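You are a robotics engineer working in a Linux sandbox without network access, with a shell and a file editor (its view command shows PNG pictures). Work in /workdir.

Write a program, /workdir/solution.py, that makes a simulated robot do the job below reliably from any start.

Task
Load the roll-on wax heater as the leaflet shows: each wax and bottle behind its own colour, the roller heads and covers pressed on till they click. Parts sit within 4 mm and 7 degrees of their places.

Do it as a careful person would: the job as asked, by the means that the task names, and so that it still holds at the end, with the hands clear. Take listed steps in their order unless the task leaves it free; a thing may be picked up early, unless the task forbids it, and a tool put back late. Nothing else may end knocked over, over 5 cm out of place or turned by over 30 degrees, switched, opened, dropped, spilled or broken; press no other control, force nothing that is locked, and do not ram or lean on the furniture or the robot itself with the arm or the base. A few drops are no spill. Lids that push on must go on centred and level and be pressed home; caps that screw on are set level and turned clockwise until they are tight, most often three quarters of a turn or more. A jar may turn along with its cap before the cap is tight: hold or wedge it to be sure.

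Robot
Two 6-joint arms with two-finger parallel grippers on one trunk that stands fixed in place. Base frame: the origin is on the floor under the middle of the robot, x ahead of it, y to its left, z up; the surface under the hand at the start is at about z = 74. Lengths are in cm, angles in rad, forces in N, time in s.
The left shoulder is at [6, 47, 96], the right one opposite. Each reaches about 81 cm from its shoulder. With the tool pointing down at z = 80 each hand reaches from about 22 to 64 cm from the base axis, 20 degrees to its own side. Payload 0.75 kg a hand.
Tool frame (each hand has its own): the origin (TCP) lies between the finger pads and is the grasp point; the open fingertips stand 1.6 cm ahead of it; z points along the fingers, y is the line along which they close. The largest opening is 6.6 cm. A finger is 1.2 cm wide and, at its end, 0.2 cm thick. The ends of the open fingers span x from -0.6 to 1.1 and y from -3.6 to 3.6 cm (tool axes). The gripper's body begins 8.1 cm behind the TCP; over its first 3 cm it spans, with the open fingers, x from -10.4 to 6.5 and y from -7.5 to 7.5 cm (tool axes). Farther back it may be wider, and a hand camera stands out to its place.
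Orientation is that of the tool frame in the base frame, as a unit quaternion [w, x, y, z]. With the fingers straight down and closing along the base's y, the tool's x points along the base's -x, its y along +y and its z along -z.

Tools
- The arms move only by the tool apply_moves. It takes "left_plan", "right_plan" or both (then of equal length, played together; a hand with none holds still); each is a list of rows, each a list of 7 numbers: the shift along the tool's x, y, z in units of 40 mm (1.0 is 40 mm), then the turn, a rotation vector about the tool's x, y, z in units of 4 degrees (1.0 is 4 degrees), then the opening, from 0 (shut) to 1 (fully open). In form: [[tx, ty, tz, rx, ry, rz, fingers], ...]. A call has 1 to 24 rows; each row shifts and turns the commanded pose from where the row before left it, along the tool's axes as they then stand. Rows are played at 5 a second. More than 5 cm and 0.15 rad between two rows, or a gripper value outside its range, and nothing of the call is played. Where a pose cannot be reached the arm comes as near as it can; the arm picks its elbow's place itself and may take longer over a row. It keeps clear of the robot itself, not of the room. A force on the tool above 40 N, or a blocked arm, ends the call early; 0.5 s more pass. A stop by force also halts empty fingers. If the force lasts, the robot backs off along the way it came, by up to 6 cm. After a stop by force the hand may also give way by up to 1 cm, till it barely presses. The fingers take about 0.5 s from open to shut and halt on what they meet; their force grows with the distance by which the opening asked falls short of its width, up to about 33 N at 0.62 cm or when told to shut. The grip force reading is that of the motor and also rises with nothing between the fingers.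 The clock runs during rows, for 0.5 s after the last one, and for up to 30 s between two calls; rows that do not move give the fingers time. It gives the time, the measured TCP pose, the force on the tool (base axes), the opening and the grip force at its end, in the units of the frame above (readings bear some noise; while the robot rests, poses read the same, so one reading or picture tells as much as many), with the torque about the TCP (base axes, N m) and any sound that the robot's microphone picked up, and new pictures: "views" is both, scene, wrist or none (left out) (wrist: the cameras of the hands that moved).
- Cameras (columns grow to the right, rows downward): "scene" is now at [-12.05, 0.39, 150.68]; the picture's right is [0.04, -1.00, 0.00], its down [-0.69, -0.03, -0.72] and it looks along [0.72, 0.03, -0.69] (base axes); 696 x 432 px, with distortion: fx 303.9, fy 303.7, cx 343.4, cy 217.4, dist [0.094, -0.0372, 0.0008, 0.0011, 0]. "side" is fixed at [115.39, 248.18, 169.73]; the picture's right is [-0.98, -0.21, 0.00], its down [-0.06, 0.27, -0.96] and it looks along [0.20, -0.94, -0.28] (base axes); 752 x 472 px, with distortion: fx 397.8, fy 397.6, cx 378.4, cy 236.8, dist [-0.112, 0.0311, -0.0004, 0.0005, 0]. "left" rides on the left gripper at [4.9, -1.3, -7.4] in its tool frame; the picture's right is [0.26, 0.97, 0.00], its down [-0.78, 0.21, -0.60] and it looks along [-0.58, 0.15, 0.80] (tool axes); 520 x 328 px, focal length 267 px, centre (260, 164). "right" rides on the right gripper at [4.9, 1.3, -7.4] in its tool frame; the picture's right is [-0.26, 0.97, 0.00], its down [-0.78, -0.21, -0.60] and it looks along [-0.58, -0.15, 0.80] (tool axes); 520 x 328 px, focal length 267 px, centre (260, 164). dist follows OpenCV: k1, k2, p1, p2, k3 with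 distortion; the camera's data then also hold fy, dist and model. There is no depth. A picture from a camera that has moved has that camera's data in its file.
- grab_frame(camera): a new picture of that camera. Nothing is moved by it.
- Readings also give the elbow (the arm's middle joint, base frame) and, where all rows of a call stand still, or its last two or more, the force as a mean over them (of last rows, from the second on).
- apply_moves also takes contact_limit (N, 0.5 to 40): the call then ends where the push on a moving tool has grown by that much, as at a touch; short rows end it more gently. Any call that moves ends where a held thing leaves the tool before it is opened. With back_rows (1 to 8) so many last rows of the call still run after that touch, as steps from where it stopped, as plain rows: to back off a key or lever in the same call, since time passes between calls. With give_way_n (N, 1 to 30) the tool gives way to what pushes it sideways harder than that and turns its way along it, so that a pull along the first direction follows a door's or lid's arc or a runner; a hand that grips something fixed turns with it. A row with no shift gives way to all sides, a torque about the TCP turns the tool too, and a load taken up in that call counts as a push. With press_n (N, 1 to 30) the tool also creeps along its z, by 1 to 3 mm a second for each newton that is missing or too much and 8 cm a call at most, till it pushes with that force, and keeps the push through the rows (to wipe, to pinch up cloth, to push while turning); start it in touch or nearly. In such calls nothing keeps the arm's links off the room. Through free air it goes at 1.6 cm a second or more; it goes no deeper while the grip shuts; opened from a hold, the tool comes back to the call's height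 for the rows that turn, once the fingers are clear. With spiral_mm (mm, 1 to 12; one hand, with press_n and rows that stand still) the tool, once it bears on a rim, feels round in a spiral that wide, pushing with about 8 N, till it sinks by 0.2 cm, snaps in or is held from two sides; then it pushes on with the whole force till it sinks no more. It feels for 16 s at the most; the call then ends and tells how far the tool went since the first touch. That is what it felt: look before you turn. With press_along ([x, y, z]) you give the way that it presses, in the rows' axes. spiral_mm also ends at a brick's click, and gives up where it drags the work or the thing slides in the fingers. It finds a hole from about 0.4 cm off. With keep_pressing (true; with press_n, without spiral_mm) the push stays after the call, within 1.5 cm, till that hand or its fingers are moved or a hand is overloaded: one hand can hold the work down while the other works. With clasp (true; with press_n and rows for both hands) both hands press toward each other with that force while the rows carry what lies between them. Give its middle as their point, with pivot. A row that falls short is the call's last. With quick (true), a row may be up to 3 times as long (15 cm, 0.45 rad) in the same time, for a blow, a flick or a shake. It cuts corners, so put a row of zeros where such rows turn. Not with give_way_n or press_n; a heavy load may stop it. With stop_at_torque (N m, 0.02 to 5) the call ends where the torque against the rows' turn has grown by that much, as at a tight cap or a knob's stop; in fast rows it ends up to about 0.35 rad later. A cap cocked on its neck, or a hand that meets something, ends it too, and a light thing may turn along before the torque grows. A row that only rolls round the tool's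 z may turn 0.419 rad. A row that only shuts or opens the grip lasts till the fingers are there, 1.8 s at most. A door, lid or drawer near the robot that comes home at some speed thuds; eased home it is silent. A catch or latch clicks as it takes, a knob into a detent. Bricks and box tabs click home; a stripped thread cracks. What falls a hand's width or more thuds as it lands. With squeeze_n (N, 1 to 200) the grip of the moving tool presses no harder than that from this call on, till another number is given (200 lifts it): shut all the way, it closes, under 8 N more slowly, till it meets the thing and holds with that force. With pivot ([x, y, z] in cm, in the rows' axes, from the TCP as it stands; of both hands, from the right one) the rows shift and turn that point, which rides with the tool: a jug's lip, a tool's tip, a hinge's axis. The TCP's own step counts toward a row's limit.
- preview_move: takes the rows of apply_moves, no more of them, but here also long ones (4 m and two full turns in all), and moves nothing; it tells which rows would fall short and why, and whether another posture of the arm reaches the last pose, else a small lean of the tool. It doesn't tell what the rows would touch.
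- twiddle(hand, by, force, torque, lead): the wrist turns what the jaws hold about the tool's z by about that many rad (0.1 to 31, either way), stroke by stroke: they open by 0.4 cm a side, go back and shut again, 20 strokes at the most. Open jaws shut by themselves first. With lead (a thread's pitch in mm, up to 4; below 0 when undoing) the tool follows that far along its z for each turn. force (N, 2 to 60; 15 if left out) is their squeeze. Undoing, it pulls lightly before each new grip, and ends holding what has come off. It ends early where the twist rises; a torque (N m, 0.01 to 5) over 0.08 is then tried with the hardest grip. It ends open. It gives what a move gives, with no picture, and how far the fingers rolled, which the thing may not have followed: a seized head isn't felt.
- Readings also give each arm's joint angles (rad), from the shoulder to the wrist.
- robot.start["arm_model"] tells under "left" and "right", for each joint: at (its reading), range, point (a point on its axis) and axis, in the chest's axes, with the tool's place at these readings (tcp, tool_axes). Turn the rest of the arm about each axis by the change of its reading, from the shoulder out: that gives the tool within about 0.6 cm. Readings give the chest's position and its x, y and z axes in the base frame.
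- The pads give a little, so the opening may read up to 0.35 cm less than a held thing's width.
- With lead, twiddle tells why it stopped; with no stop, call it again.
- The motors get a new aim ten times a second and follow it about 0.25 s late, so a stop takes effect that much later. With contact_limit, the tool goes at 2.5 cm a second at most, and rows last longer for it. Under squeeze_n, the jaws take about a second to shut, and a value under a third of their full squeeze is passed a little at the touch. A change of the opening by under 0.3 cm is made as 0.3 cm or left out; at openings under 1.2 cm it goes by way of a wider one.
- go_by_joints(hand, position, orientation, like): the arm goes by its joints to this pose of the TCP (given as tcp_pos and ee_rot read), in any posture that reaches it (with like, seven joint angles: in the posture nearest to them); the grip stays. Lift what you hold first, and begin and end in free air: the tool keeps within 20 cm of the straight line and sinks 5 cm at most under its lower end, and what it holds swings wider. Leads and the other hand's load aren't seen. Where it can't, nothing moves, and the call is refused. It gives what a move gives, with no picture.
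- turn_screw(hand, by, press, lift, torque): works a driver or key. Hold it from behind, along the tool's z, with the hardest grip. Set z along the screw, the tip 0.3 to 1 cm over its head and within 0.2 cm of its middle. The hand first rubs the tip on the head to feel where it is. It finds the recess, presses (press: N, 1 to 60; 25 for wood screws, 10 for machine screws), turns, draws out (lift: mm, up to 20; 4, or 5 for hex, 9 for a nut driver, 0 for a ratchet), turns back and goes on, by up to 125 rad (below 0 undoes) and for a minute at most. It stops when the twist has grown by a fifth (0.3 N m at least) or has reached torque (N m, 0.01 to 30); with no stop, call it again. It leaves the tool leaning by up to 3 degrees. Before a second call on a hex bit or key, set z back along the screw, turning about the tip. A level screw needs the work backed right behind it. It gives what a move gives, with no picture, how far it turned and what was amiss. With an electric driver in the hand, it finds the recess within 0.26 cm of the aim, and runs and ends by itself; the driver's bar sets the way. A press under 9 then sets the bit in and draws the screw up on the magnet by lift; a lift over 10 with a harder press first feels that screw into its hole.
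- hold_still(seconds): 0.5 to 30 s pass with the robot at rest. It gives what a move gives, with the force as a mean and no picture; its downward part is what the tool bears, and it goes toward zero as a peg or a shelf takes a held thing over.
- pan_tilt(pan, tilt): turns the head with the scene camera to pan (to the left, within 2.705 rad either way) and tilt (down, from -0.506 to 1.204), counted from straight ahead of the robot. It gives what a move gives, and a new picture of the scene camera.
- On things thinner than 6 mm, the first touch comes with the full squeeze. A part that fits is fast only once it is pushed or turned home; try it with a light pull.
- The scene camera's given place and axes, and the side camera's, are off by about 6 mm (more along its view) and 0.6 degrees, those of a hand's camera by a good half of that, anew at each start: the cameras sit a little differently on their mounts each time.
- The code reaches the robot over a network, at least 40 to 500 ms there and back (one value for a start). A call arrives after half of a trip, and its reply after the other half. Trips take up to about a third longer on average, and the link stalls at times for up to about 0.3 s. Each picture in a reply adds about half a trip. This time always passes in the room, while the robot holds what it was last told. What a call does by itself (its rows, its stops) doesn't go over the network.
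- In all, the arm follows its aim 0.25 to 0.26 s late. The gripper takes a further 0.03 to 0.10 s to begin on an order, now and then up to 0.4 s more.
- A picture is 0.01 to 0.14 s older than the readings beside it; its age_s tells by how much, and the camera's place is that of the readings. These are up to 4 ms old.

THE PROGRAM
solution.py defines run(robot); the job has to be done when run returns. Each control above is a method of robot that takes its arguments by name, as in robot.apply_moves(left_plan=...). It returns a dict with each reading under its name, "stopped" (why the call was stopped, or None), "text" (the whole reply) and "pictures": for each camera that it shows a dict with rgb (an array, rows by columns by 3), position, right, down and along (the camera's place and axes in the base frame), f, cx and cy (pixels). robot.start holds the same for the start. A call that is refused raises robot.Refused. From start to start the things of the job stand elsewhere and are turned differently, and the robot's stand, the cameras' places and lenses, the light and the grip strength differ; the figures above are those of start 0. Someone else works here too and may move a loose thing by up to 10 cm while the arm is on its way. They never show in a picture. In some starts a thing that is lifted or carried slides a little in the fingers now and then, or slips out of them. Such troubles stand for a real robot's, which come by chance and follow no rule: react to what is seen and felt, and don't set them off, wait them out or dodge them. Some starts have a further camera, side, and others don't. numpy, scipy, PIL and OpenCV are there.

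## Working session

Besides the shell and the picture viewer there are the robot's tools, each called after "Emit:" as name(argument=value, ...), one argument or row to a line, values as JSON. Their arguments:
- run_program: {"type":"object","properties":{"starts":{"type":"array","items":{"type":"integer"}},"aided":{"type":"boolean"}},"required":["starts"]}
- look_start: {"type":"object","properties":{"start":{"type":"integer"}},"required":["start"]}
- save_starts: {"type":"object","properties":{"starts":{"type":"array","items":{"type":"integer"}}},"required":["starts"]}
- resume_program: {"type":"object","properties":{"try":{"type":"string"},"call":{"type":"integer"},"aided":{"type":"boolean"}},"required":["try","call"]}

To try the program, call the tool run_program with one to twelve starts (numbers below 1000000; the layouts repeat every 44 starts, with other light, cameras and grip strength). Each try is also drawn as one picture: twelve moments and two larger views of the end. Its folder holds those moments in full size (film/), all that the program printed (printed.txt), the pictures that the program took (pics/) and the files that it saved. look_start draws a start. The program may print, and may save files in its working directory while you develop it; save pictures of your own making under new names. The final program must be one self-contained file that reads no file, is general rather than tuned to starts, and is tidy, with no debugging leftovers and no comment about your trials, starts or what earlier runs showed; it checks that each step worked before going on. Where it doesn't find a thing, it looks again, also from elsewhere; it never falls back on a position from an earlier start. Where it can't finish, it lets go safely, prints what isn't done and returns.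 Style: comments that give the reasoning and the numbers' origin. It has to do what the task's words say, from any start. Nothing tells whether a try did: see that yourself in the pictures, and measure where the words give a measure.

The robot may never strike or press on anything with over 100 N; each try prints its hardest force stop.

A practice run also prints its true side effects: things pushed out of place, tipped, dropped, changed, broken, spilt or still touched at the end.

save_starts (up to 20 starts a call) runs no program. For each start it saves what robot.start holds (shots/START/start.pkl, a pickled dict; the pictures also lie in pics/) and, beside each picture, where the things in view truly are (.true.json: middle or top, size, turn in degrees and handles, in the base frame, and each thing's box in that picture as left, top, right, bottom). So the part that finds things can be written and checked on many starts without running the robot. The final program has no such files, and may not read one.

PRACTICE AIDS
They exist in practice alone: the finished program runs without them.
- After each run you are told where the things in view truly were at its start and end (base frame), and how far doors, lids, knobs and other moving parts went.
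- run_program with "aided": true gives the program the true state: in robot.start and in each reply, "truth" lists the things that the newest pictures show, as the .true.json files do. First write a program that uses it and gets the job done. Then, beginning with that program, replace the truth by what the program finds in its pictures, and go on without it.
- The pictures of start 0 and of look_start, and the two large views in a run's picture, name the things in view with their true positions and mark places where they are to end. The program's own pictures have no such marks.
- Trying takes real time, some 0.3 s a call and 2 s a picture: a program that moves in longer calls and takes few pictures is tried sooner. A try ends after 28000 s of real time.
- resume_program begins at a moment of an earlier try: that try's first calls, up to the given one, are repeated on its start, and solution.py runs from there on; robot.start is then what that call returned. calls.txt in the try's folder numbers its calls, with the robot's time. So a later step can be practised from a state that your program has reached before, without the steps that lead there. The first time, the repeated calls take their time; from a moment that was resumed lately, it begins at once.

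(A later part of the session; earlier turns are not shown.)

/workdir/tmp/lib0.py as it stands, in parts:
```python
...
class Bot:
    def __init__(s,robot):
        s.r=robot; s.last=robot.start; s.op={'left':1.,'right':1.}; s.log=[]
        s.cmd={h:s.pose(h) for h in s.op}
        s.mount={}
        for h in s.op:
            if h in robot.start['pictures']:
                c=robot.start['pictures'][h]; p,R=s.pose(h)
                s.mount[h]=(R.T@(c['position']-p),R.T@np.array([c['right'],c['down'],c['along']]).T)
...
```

Emit:
run_program(
  starts=[0],
  aided=true,
)

```text
start 0: the program ran to its end; ended at 114 s after 45 calls; force stops 0; side effects: none; picture: runs/004_start0/film.png
truly, at the start (base frame, cm): wax heater dock middle [50.2, -6.1, 75.7], turned 23.0 degrees; wax hand piece middle [48.4, 31.3, 78.7], turned -90.0 degrees; honey wax cartridge middle [58.0, -44.2, 79.7], turned -87.0 degrees; wax hand piece middle [55.3, 31.8, 78.7], turned -87.0 degrees; rose wax cartridge middle [64.9, -44.4, 79.7], turned -91.0 degrees; wax hand piece middle [62.2, 32.2, 78.7], turned -84.0 degrees; aloe wax cartridge middle [51.1, -43.9, 79.7], turned -95.0 degrees; wax cleanser bottle middle [41.5, 31.2, 79.2], turned -96.0 degrees; wax oil bottle middle [44.2, -43.9, 79.2], turned -82.0 degrees; roller head middle [44.6, -32.9, 75.8], turned -97.0 degrees; heater cover middle [42.2, 20.2, 77.4], turned -82.0 degrees; roller head middle [51.5, -33.2, 75.8], turned -91.0 degrees; heater cover middle [49.1, 20.7, 77.4], turned -87.0 degrees; roller head middle [58.4, -33.5, 75.8], turned -85.0 degrees; heater cover middle [56.0, 21.1, 77.4], turned -92.0 degrees; heater tray middle [52.1, 26.4, 74.6], turned -86.0 degrees
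truly, at the end (base frame, cm): wax heater dock middle [50.2, -6.1, 75.7], turned 23.0 degrees; wax hand piece middle [48.4, 31.3, 78.7], turned -90.0 degrees; honey wax cartridge middle [58.0, -44.2, 79.7], turned -87.0 degrees; wax hand piece middle [55.3, 31.8, 78.7], turned -87.0 degrees; rose wax cartridge middle [64.9, -44.4, 79.7], turned -91.0 degrees; wax hand piece middle [62.2, 32.2, 78.7], turned -84.0 degrees; aloe wax cartridge middle [51.1, -43.9, 79.7], turned -95.0 degrees; wax cleanser bottle middle [41.5, 31.2, 79.2], turned -96.0 degrees; wax oil bottle middle [44.2, -43.9, 79.2], turned -82.0 degrees; roller head middle [44.6, -32.9, 75.8], turned -97.0 degrees; heater cover middle [42.2, 20.2, 77.4], turned -82.0 degrees; roller head middle [51.5, -33.2, 75.8], turned -91.0 degrees; heater cover middle [49.1, 20.7, 77.4], turned -87.0 degrees; roller head middle [58.4, -33.5, 75.8], turned -85.0 degrees; heater cover middle [56.0, 21.1, 77.4], turned -92.0 degrees; wax heater leaflet middle [84.9, -9.2, 87.3], turned -90.0 degrees
[ 0.65  0.12 -0.1 ] F [-2.7, -0.9, 1.0] t 55.6
21 head right aim [ 42.93 -28.1   81.41] err [-0.07 -0.06  0.21] [0.61 0.14 0.21] F [-3.3, -1.7, 0.4] t 59.7
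22  right aim [ 38. -30.  98.] err [-0.15 -0.13 -0.73] [-0.23  1.03 -0.34] F [0.2, 0.6, -1.5] t 62.5
23 cart right aim [ 45.83 -42.58  90.38] err [-0.22  0.11 -0.13] [ 0.68  0.52 -0.36] F [-2.7, -0.5, -0.7] t 64.7
24 cart right aim [ 46.26 -38.17  88.17] err [0.12 0.03 0.08] [ 0.8   0.17 -0.42] F [0.6, 0.1, 1.0] t 67.1
25 cart right aim [ 51.04 -36.07  87.51] err [-0.14 -0.02  0.02] [ 0.46  0.31 -0.12] F [-3.4, -2.4, 1.1] t 69.3
26 cart right aim [ 55.41 -39.19  89.37] err [-0.14  0.08 -0.16] [0.56 0.41 0.23] F [-5.2, -1.5, -0.8] t 71.7
27  right aim [ 38. -30.  98.] err [ 0.36  0.12 -0.43] [ 0.11  0.34 -0.57] F [3.4, 3.0, -0.3] t 76.1
28 hp left aim [43.13 29.76 89.18] err [-0.1  -0.16  0.33] [-0.58 -0.28 -0.22] F [0.2, 0.4, 1.3] t 77.8
29 hp left aim [41.74 34.88 86.94] err [-0.25 -0.26 -0.4 ] [-0.61  0.84 -0.04] F [3.5, -0.9, -1.0] t 80.2
30 hp left aim [45.53 38.72 86.28] err [-0.4  -0.27 -0.1 ] [-0.61  0.22  0.29] F [-3.7, -0.3, -0.6] t 82.4
31 hp left aim [50.29 37.64 88.15] err [-0.21 -0.19 -0.1 ] [-1.09  0.53  0.49] F [-3.3, 0.7, 0.0] t 84.9
32  left aim [ 40.  25. 100.] err [-0.09  0.07 -0.81] [ 0.11  1.38 -0.11] F [-0.7, -0.1, -2.8] t 89.3
33 cover left aim [36.93 18.66 86.18] err [ 0.35 -0.08  0.59] [-0.58 -0.51 -0.22] F [0.3, 0.6, 1.4] t 91.5
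34 cover left aim [34.05 18.66 82.58] err [ 0.18 -0.03 -0.22] [ 0.14 -0.02  0.39] F [0.5, -3.2, -1.1] t 93.5
35 cover left aim [37.51 14.26 83.94] err [-0.15 -0.02  0.17] [-0.34 -0.35 -0.53] F [-2.2, 2.6, 0.5] t 95.7
36 cover left aim [42.36 12.24 83.28] err [-0.11 -0.04  0.13] [-0.08 -0.07 -0.2 ] F [-3.7, 4.8, 0.1] t 97.9
37  left aim [ 40.  25. 100.] err [-0.04 -0.02 -0.81] [0.11 1.15 0.11] F [0.8, -1.2, -1.4] t 101.4
38  left aim [ 36.  30. 100.] err [ 0.12 -0.31 -0.2 ] [-0.23  0.8   0.  ] F [3.5, -2.0, 0.2] t 102.7
39  right aim [ 45. -20. 100.] err [-0.14 -0.27 -0.1 ] [ 0.14  0.56 -0.44] F [-2.0, -3.3, -1.3] t 104.7
40 fingers right aim [ 64. -16.  96.] err [ 0.06 -0.05 -0.16] [ 0.33  0.33 -0.49] F [-5.0, -3.4, -0.3] t 107.5
41 fingers right aim [ 64. -16.  96.] err [ 0.1  -0.06 -0.12] [ 0.22  0.48 -0.53] F [-4.7, -3.4, -0.9] t 109.5
42 fingers right aim [ 64. -16.  96.] err [ 0.08 -0.02 -0.16] [ 0.19  0.59 -0.17] F [-2.7, -1.5, 1.8] t 111.6
43 fingers right aim [ 64. -16.  96.] err [ 0.17 -0.07 -0.1 ] [ 0.13  0.33 -0.32] F [1.0, 0.9, 1.4] t 113.6
```

```bash
cd /workdir; cat > tmp/show.py <<'E'
import pickle,cv2,numpy as np,sys
L=pickle.load(open(sys.argv[1]+'/log.pkl','rb'))
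sc=float(sys.argv[2]); nc=int(sys.argv[3])
ims=[]
for a in sys.argv[4:]:
    i,*crop=a.split(':')
    r=L[int(i)]
    for c,p in r['pictures'].items():
        im=p['rgb'][::-1,::-1,::-1] if c in('left','right') else p['rgb'][:,:,::-1]
        if crop:
            x,y,w,h=map(int,crop[0].split(',')); im=im[y:y+h,x:x+w]
        im=cv2.resize(im,None,fx=sc,fy=sc,interpolation=cv2.INTER_CUBIC)
        cv2.putText(im,i+' '+r.get('tag',''),(5,20),0,.6,(0,255,255),1); ims.append(im)
H=max(i.shape[0] for i in ims);W=max(i.shape[1] for i in ims)
ims=[cv2.copyMakeBorder(i,0,H-i.shape[0],0,W-i.shape[1],0) for i in ims]
while len(ims)%nc: ims.append(ims[0]*0)
cv2.imwrite('tmp/a.png',np.vstack([np.hstack(ims[i:i+nc]) for i in range(0,len(ims),nc)]))
E
cut -c1-40 runs/004_start0/printed.txt | head -22; python3 tmp/show.py runs/004_start0 1 3 2 4 6 40 41 43
```

```text
0  left aim [ 40.  20. 100.] err [ 0.05 
1  right aim [ 38. -22. 100.] err [0.13 
2 gripper side right aim [ 30.62  -7.4  
3  left aim [ 40.  20. 100.] err [-0.02 
4 gripper back grab right
5  left aim [ 40.  20. 100.] err [-0.08 
6 gripper front grab right
7  left aim [ 40.  20. 100.] err [-0.03 
8  left aim [ 40.  30. 100.] err [-0.02 
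9  right aim [ 38. -22. 100.] err [-0.21
10 dock right aim [37.34 -8.81 90.74] er
11 dock right aim [ 41.91 -13.32  87.27]
12 dock right aim [ 46.63 -14.68  87.27]
13 dock right aim [ 48.26 -18.51  83.51]
14 dock right aim [ 37.9  -17.36  84.69]
15 dock right aim [ 29.15 -11.62  88.21]
16 dock end right aim [ 38.5  -14.62  80
17  right aim [ 38. -22. 100.] err [-0.0
18 head right aim [ 40.53 -31.79  83.73]
19 head right aim [ 38.21 -31.79  80.93]
20 head right aim [ 40.16 -35.38  81.41]
21 head right aim [ 42.93 -28.1   81.41]
```

View /workdir/tmp/a.png

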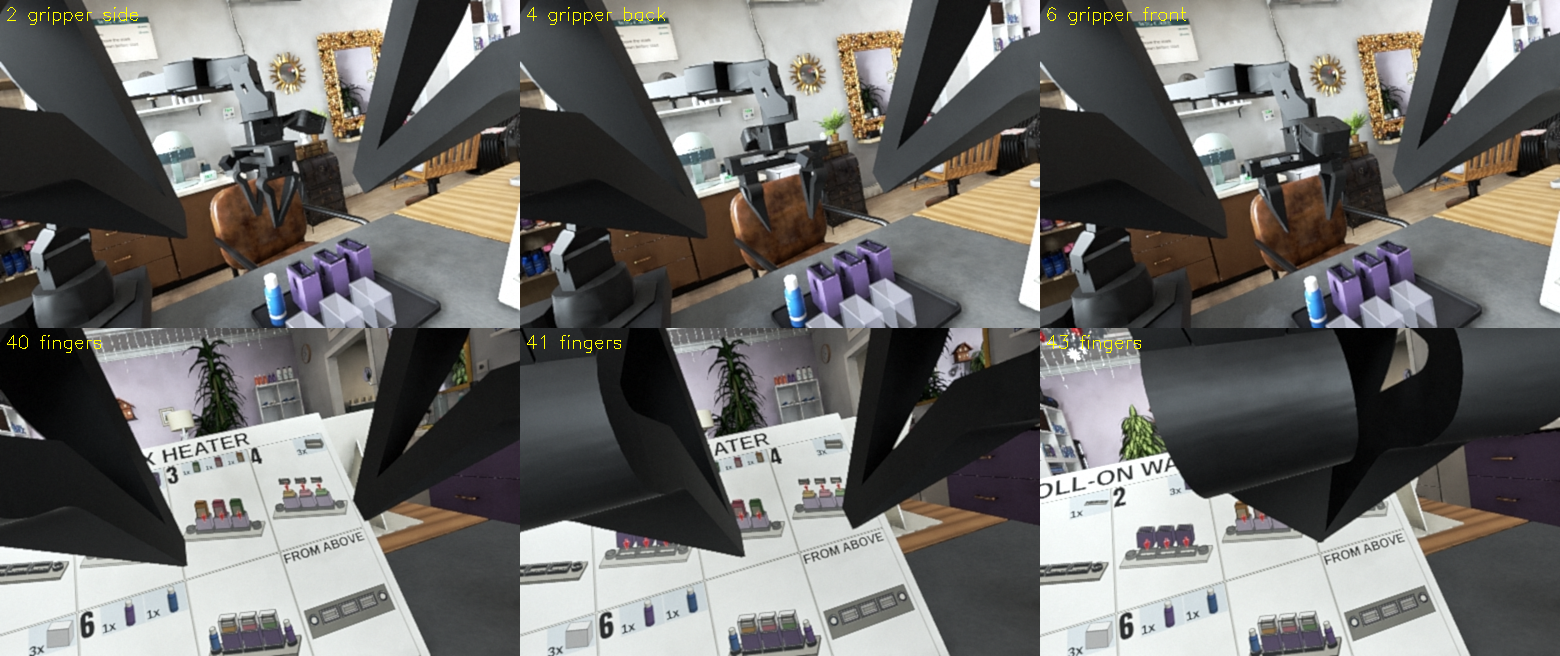

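```bash
cd /workdir; python3 tmp/show.py runs/004_start0 1.5 2 10 11 12 13 14 16
```

```text
(no output)
```

View /workdir/tmp/a.png

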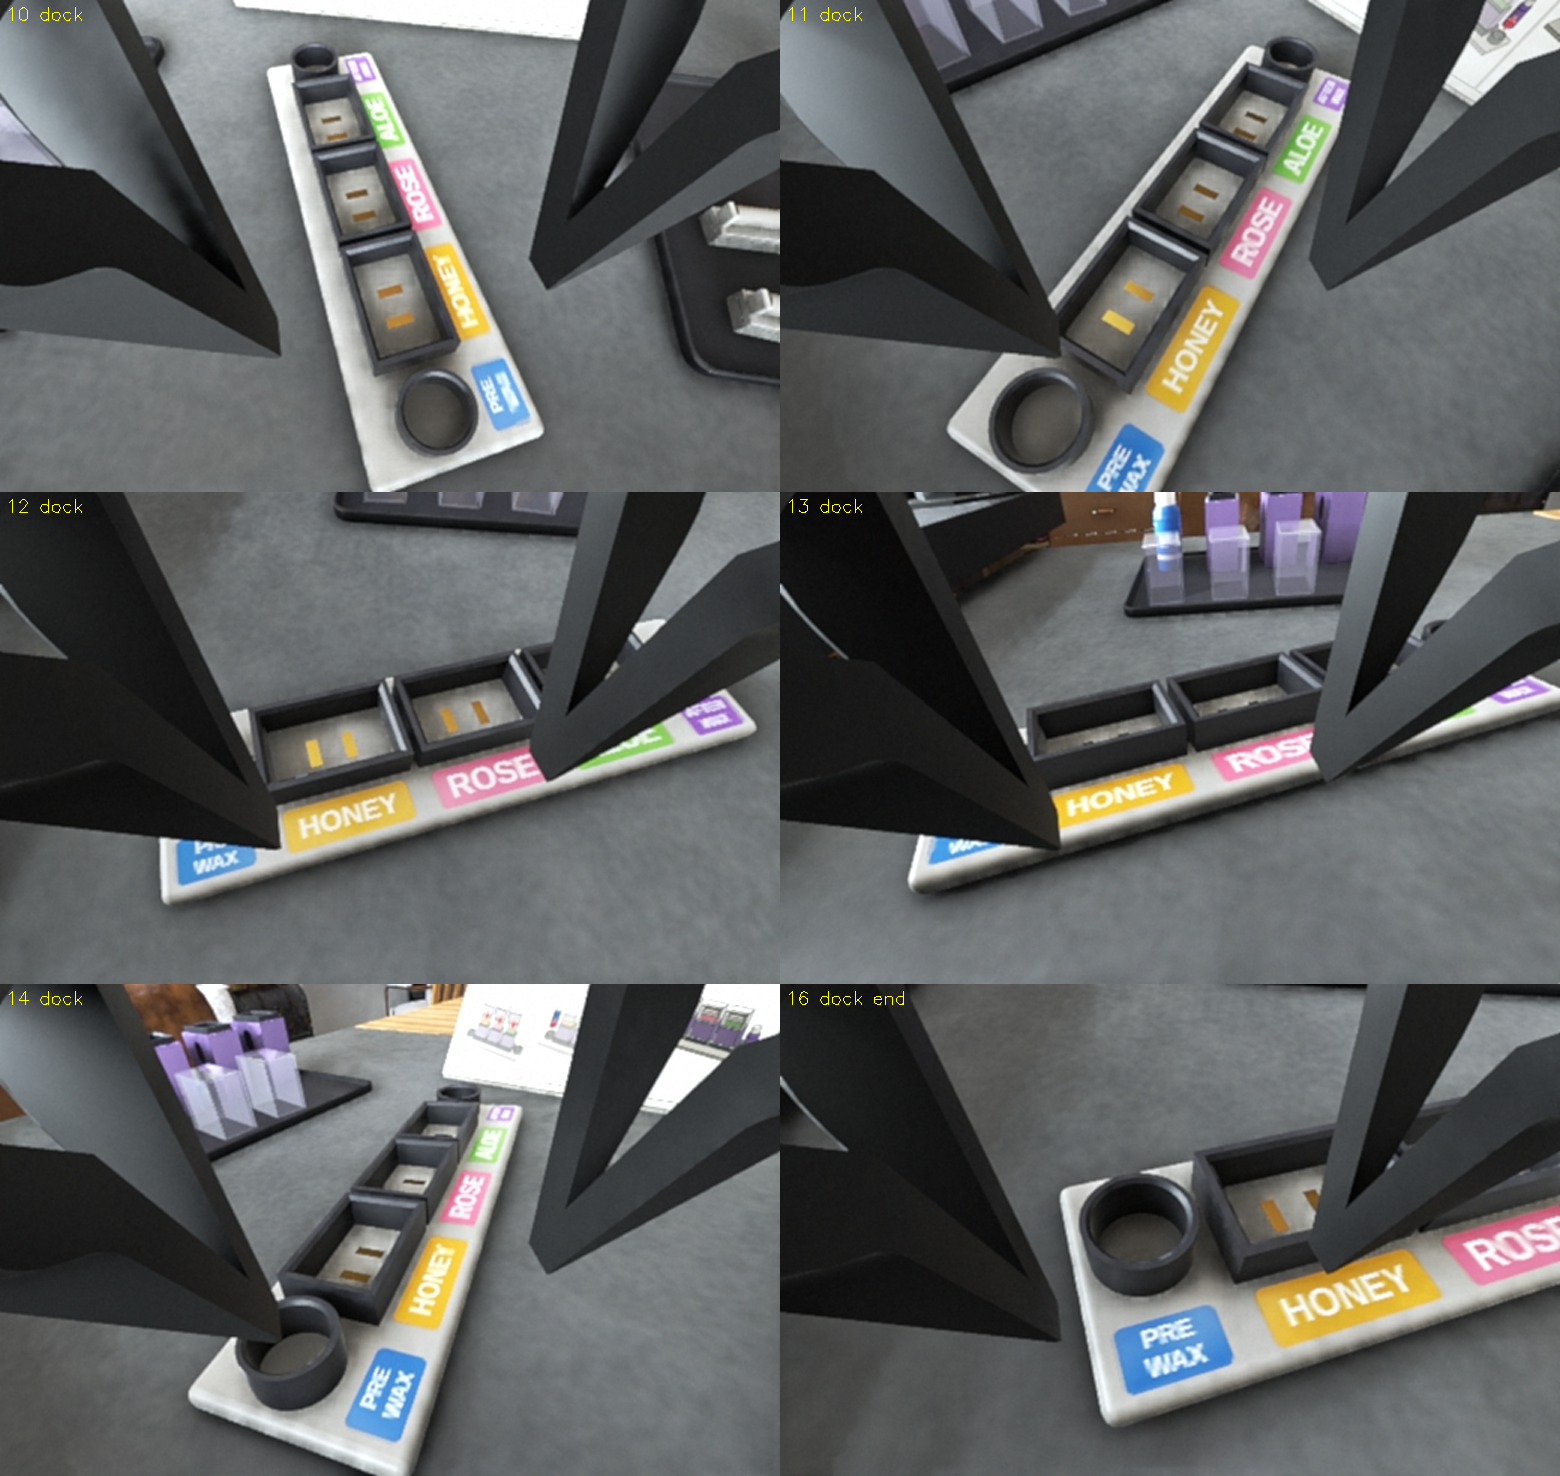

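```bash
cd /workdir; python3 tmp/show.py runs/004_start0 2 4 18:170,60,200,220 19:170,60,200,220 20:170,60,200,220 21:170,60,200,220  23:170,60,200,220 24:170,60,200,220 25:170,60,200,220 26:170,60,200,220 28:170,60,200,220 29:170,60,200,220 30:170,60,200,220 31:170,60,200,220 33:170,60,200,220 34:170,60,200,220 35:170,60,200,220 36:170,60,200,220
```

```text
(no output)
```

View /workdir/tmp/a.png

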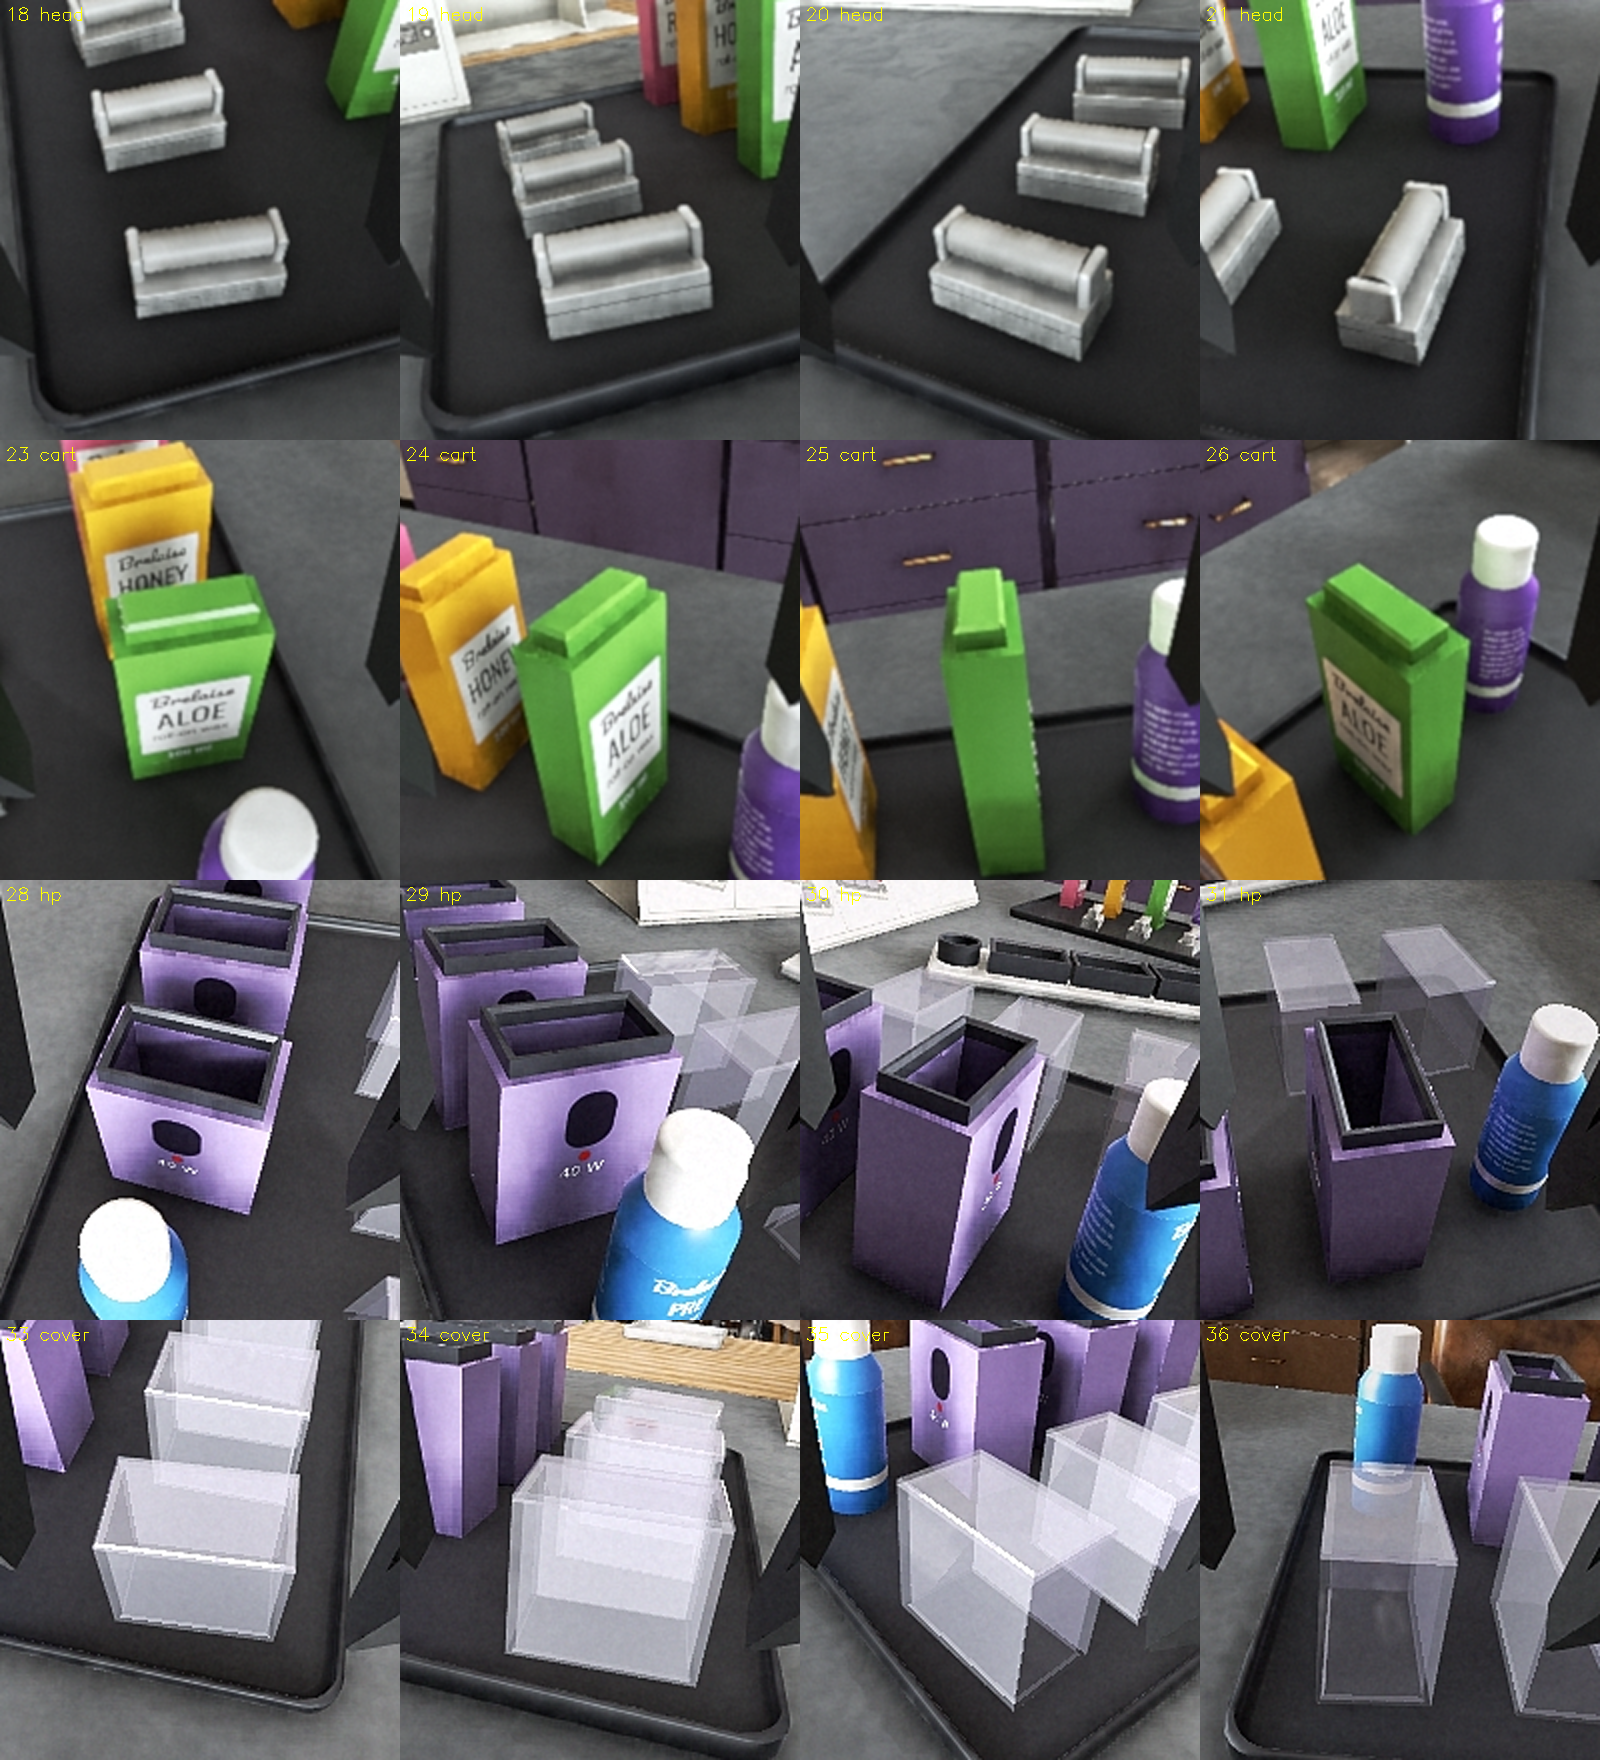

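```bash
cd /workdir; cat > tmp/rect.py <<'E'
import pickle,cv2,numpy as np
from scipy.spatial.transform import Rotation as Rot
from scipy.optimize import least_squares
L=pickle.load(open('runs/004_start0/log.pkl','rb'))
Rd=Rot.from_euler('z',23,degrees=True).as_matrix(); td=np.array([50.2,-6.1,74])
# hand-picked points in the 1.5x flipped montage
def un(p,off): 
    x=(p[0]-off[0]+.5)/1.5-.5; y=(p[1]-off[1]+.5)/1.5-.5
    return np.array([519-x,327-y])
obs={10:((0,0),{'bl2':(267,68),'fl':(546,432),'h':(457,290),'r':(415,193),'a':(387,120),'p':(500,394),'o':(362,69),'g0':(400,321),'g1':(390,291),'g2':(364,216),'g3':(357,194),'g5':(331,120),'ring':(437,408),'ring2':(314,54)}),
11:((780,0),{'bl':(945,428),'bl2':(1250,45),'h':(1195,347),'r':(1257,232),'a':(1303,148),'o':(1331,94),'g0':(1118,322),'g1':(1138,290),'g2':(1191,213),'g3':(1206,192),'g5':(1256,117),'ring':(1039,416),'ring2':(1291,51)}),
12:((0,492),{'fl':(162,898),'fl2':(758,722),'h':(349,816),'o':(713,714),'g0':(313,753),'g1':(350,745),'g2':(448,720),'g3':(481,712)}),
14:((0,984),{'bl':(187,1391),'h':(431,1281),'r':(467,1196),'a':(489,1143),'p':(386,1393),'o':(501,1113),'g0':(355,1276),'g1':(370,1252),'g3':(413,1182),'ring':(288,1333),'ring2':(458,1093)}),
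16:((780,984),{'bl':(1059,1188),'fl':(1103,1418),'h':(1348,1291),'p':(1174,1348),'g0':(1274,1216),'ring':(1138,1214)})}
def pts(q):
    H,pitch,ly,ex,ey,sy,g,rx=q
    return dict(bl=(-17.2,4.85,H-.1),bl2=(17.2,4.85,H-.1),fl=(-17.2,-4.85,H-.1),fl2=(17.2,-4.85,H-.1),h=(-pitch,ly,H),r=(0,ly,H),a=(pitch,ly,H),p=(-ex,ey,H),o=(ex,ey,H),g0=(-pitch-g,sy,H),g1=(-pitch+g,sy,H),g2=(-g,sy,H),g3=(g,sy,H),g5=(pitch+g,sy,H),ring=(-rx,sy,3.4),ring2=(rx,sy,3.4))
def cam(i,c):
    r=L[i];p=r['pictures']['right']; R=np.array([p['right'],p['down'],p['along']]).T; t=np.array(r['right_tcp_pos'])
    D=Rot.from_rotvec(c[:3]).as_matrix()
    return D@R, t+D@(p['position']-t)+c[3:]
def proj(R,t,X):
    Y=(X@Rd.T+td-t)@R; return Y[...,:2]/Y[...,2:]*267+[260,164]
def res(x):
    P=pts(x[:8]);o=[]
    for k,(i,(off,d)) in enumerate(obs.items()):
        c=x[8+6*k:14+6*k];R,t=cam(i,c)
        for n,p in d.items(): o+=list(proj(R,t,np.array(P[n]))-un(p,off))
        o+=list(c[:3]/.1)+list(c[3:]/1)
    return np.array(o)
s=least_squares(res,np.r_[1.4,7.7,-3,14.3,-3,1,1,14.3,np.zeros(6*len(obs))],loss='soft_l1')
print(s.x[:8].round(2),np.sqrt(np.mean(s.fun**2)))
ims=[];C={}
for k,i in enumerate(obs):
    c=s.x[8+6*k:14+6*k];print(i,np.degrees(c[:3]).round(1),c[3:].round(2),L[i]['right_joint angles'])
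    R,t=cam(i,c);C[i]=(R,t)
    if i in (10,12,16):
      for z in ((s.x[0],3.4) if i!=10 else (s.x[0],)):
        X,Y=np.meshgrid(np.arange(-18,18,.025),np.arange(5.5,-5.5,-.025))
        uv=proj(R,t,np.dstack([X,Y,X*0+z])).astype('f4')
        im=cv2.remap(L[i]['pictures']['right']['rgb'][:,:,::-1],uv[...,0],uv[...,1],cv2.INTER_CUBIC)
        if z>3: im=(255*(im/255)**.6).astype('u1')
        for a in range(0,im.shape[1],40): im[::4,a]=(0,0,255)
        for a in range(20,im.shape[0],40): im[a,::4]=(0,0,255)
        ims.append(im)
cv2.imwrite('tmp/a.png',np.vstack([ims[0],np.hstack([ims[3][:,:720],ims[4][:,:720]]),ims[2]]))
E
python3 tmp/rect.py
```

```text
[ 1.28  8.03 -3.39 14.68 -3.42  0.67  1.02 14.61] 0.6935244980373303
10 [ 0.1 -0.7 -2.3] [-0.02  0.55 -0.14] [0.86, 0.616, 0.0, 1.168, 0.052, 1.466, 0.452]
11 [ 0.7 -0.1 -2.4] [-0.24  0.12 -0.  ] [0.777, 0.649, 0.0, 1.216, -0.052, 1.382, -0.433]
12 [ 1.3  0.1 -2.4] [-0.25 -0.5  -0.23] [0.717, 0.691, 0.0, 1.15, -0.117, 1.344, -1.229]
14 [ 0.3  1.  -1.5] [-0.35  0.24  0.38] [0.698, 0.314, 0.0, 1.963, 0.201, 0.586, -0.501]
16 [ 2.   0.7 -2.4] [-0.36 -0.22 -0.32] [0.799, 0.572, 0.0, 1.597, -0.037, 0.984, -1.154]
```

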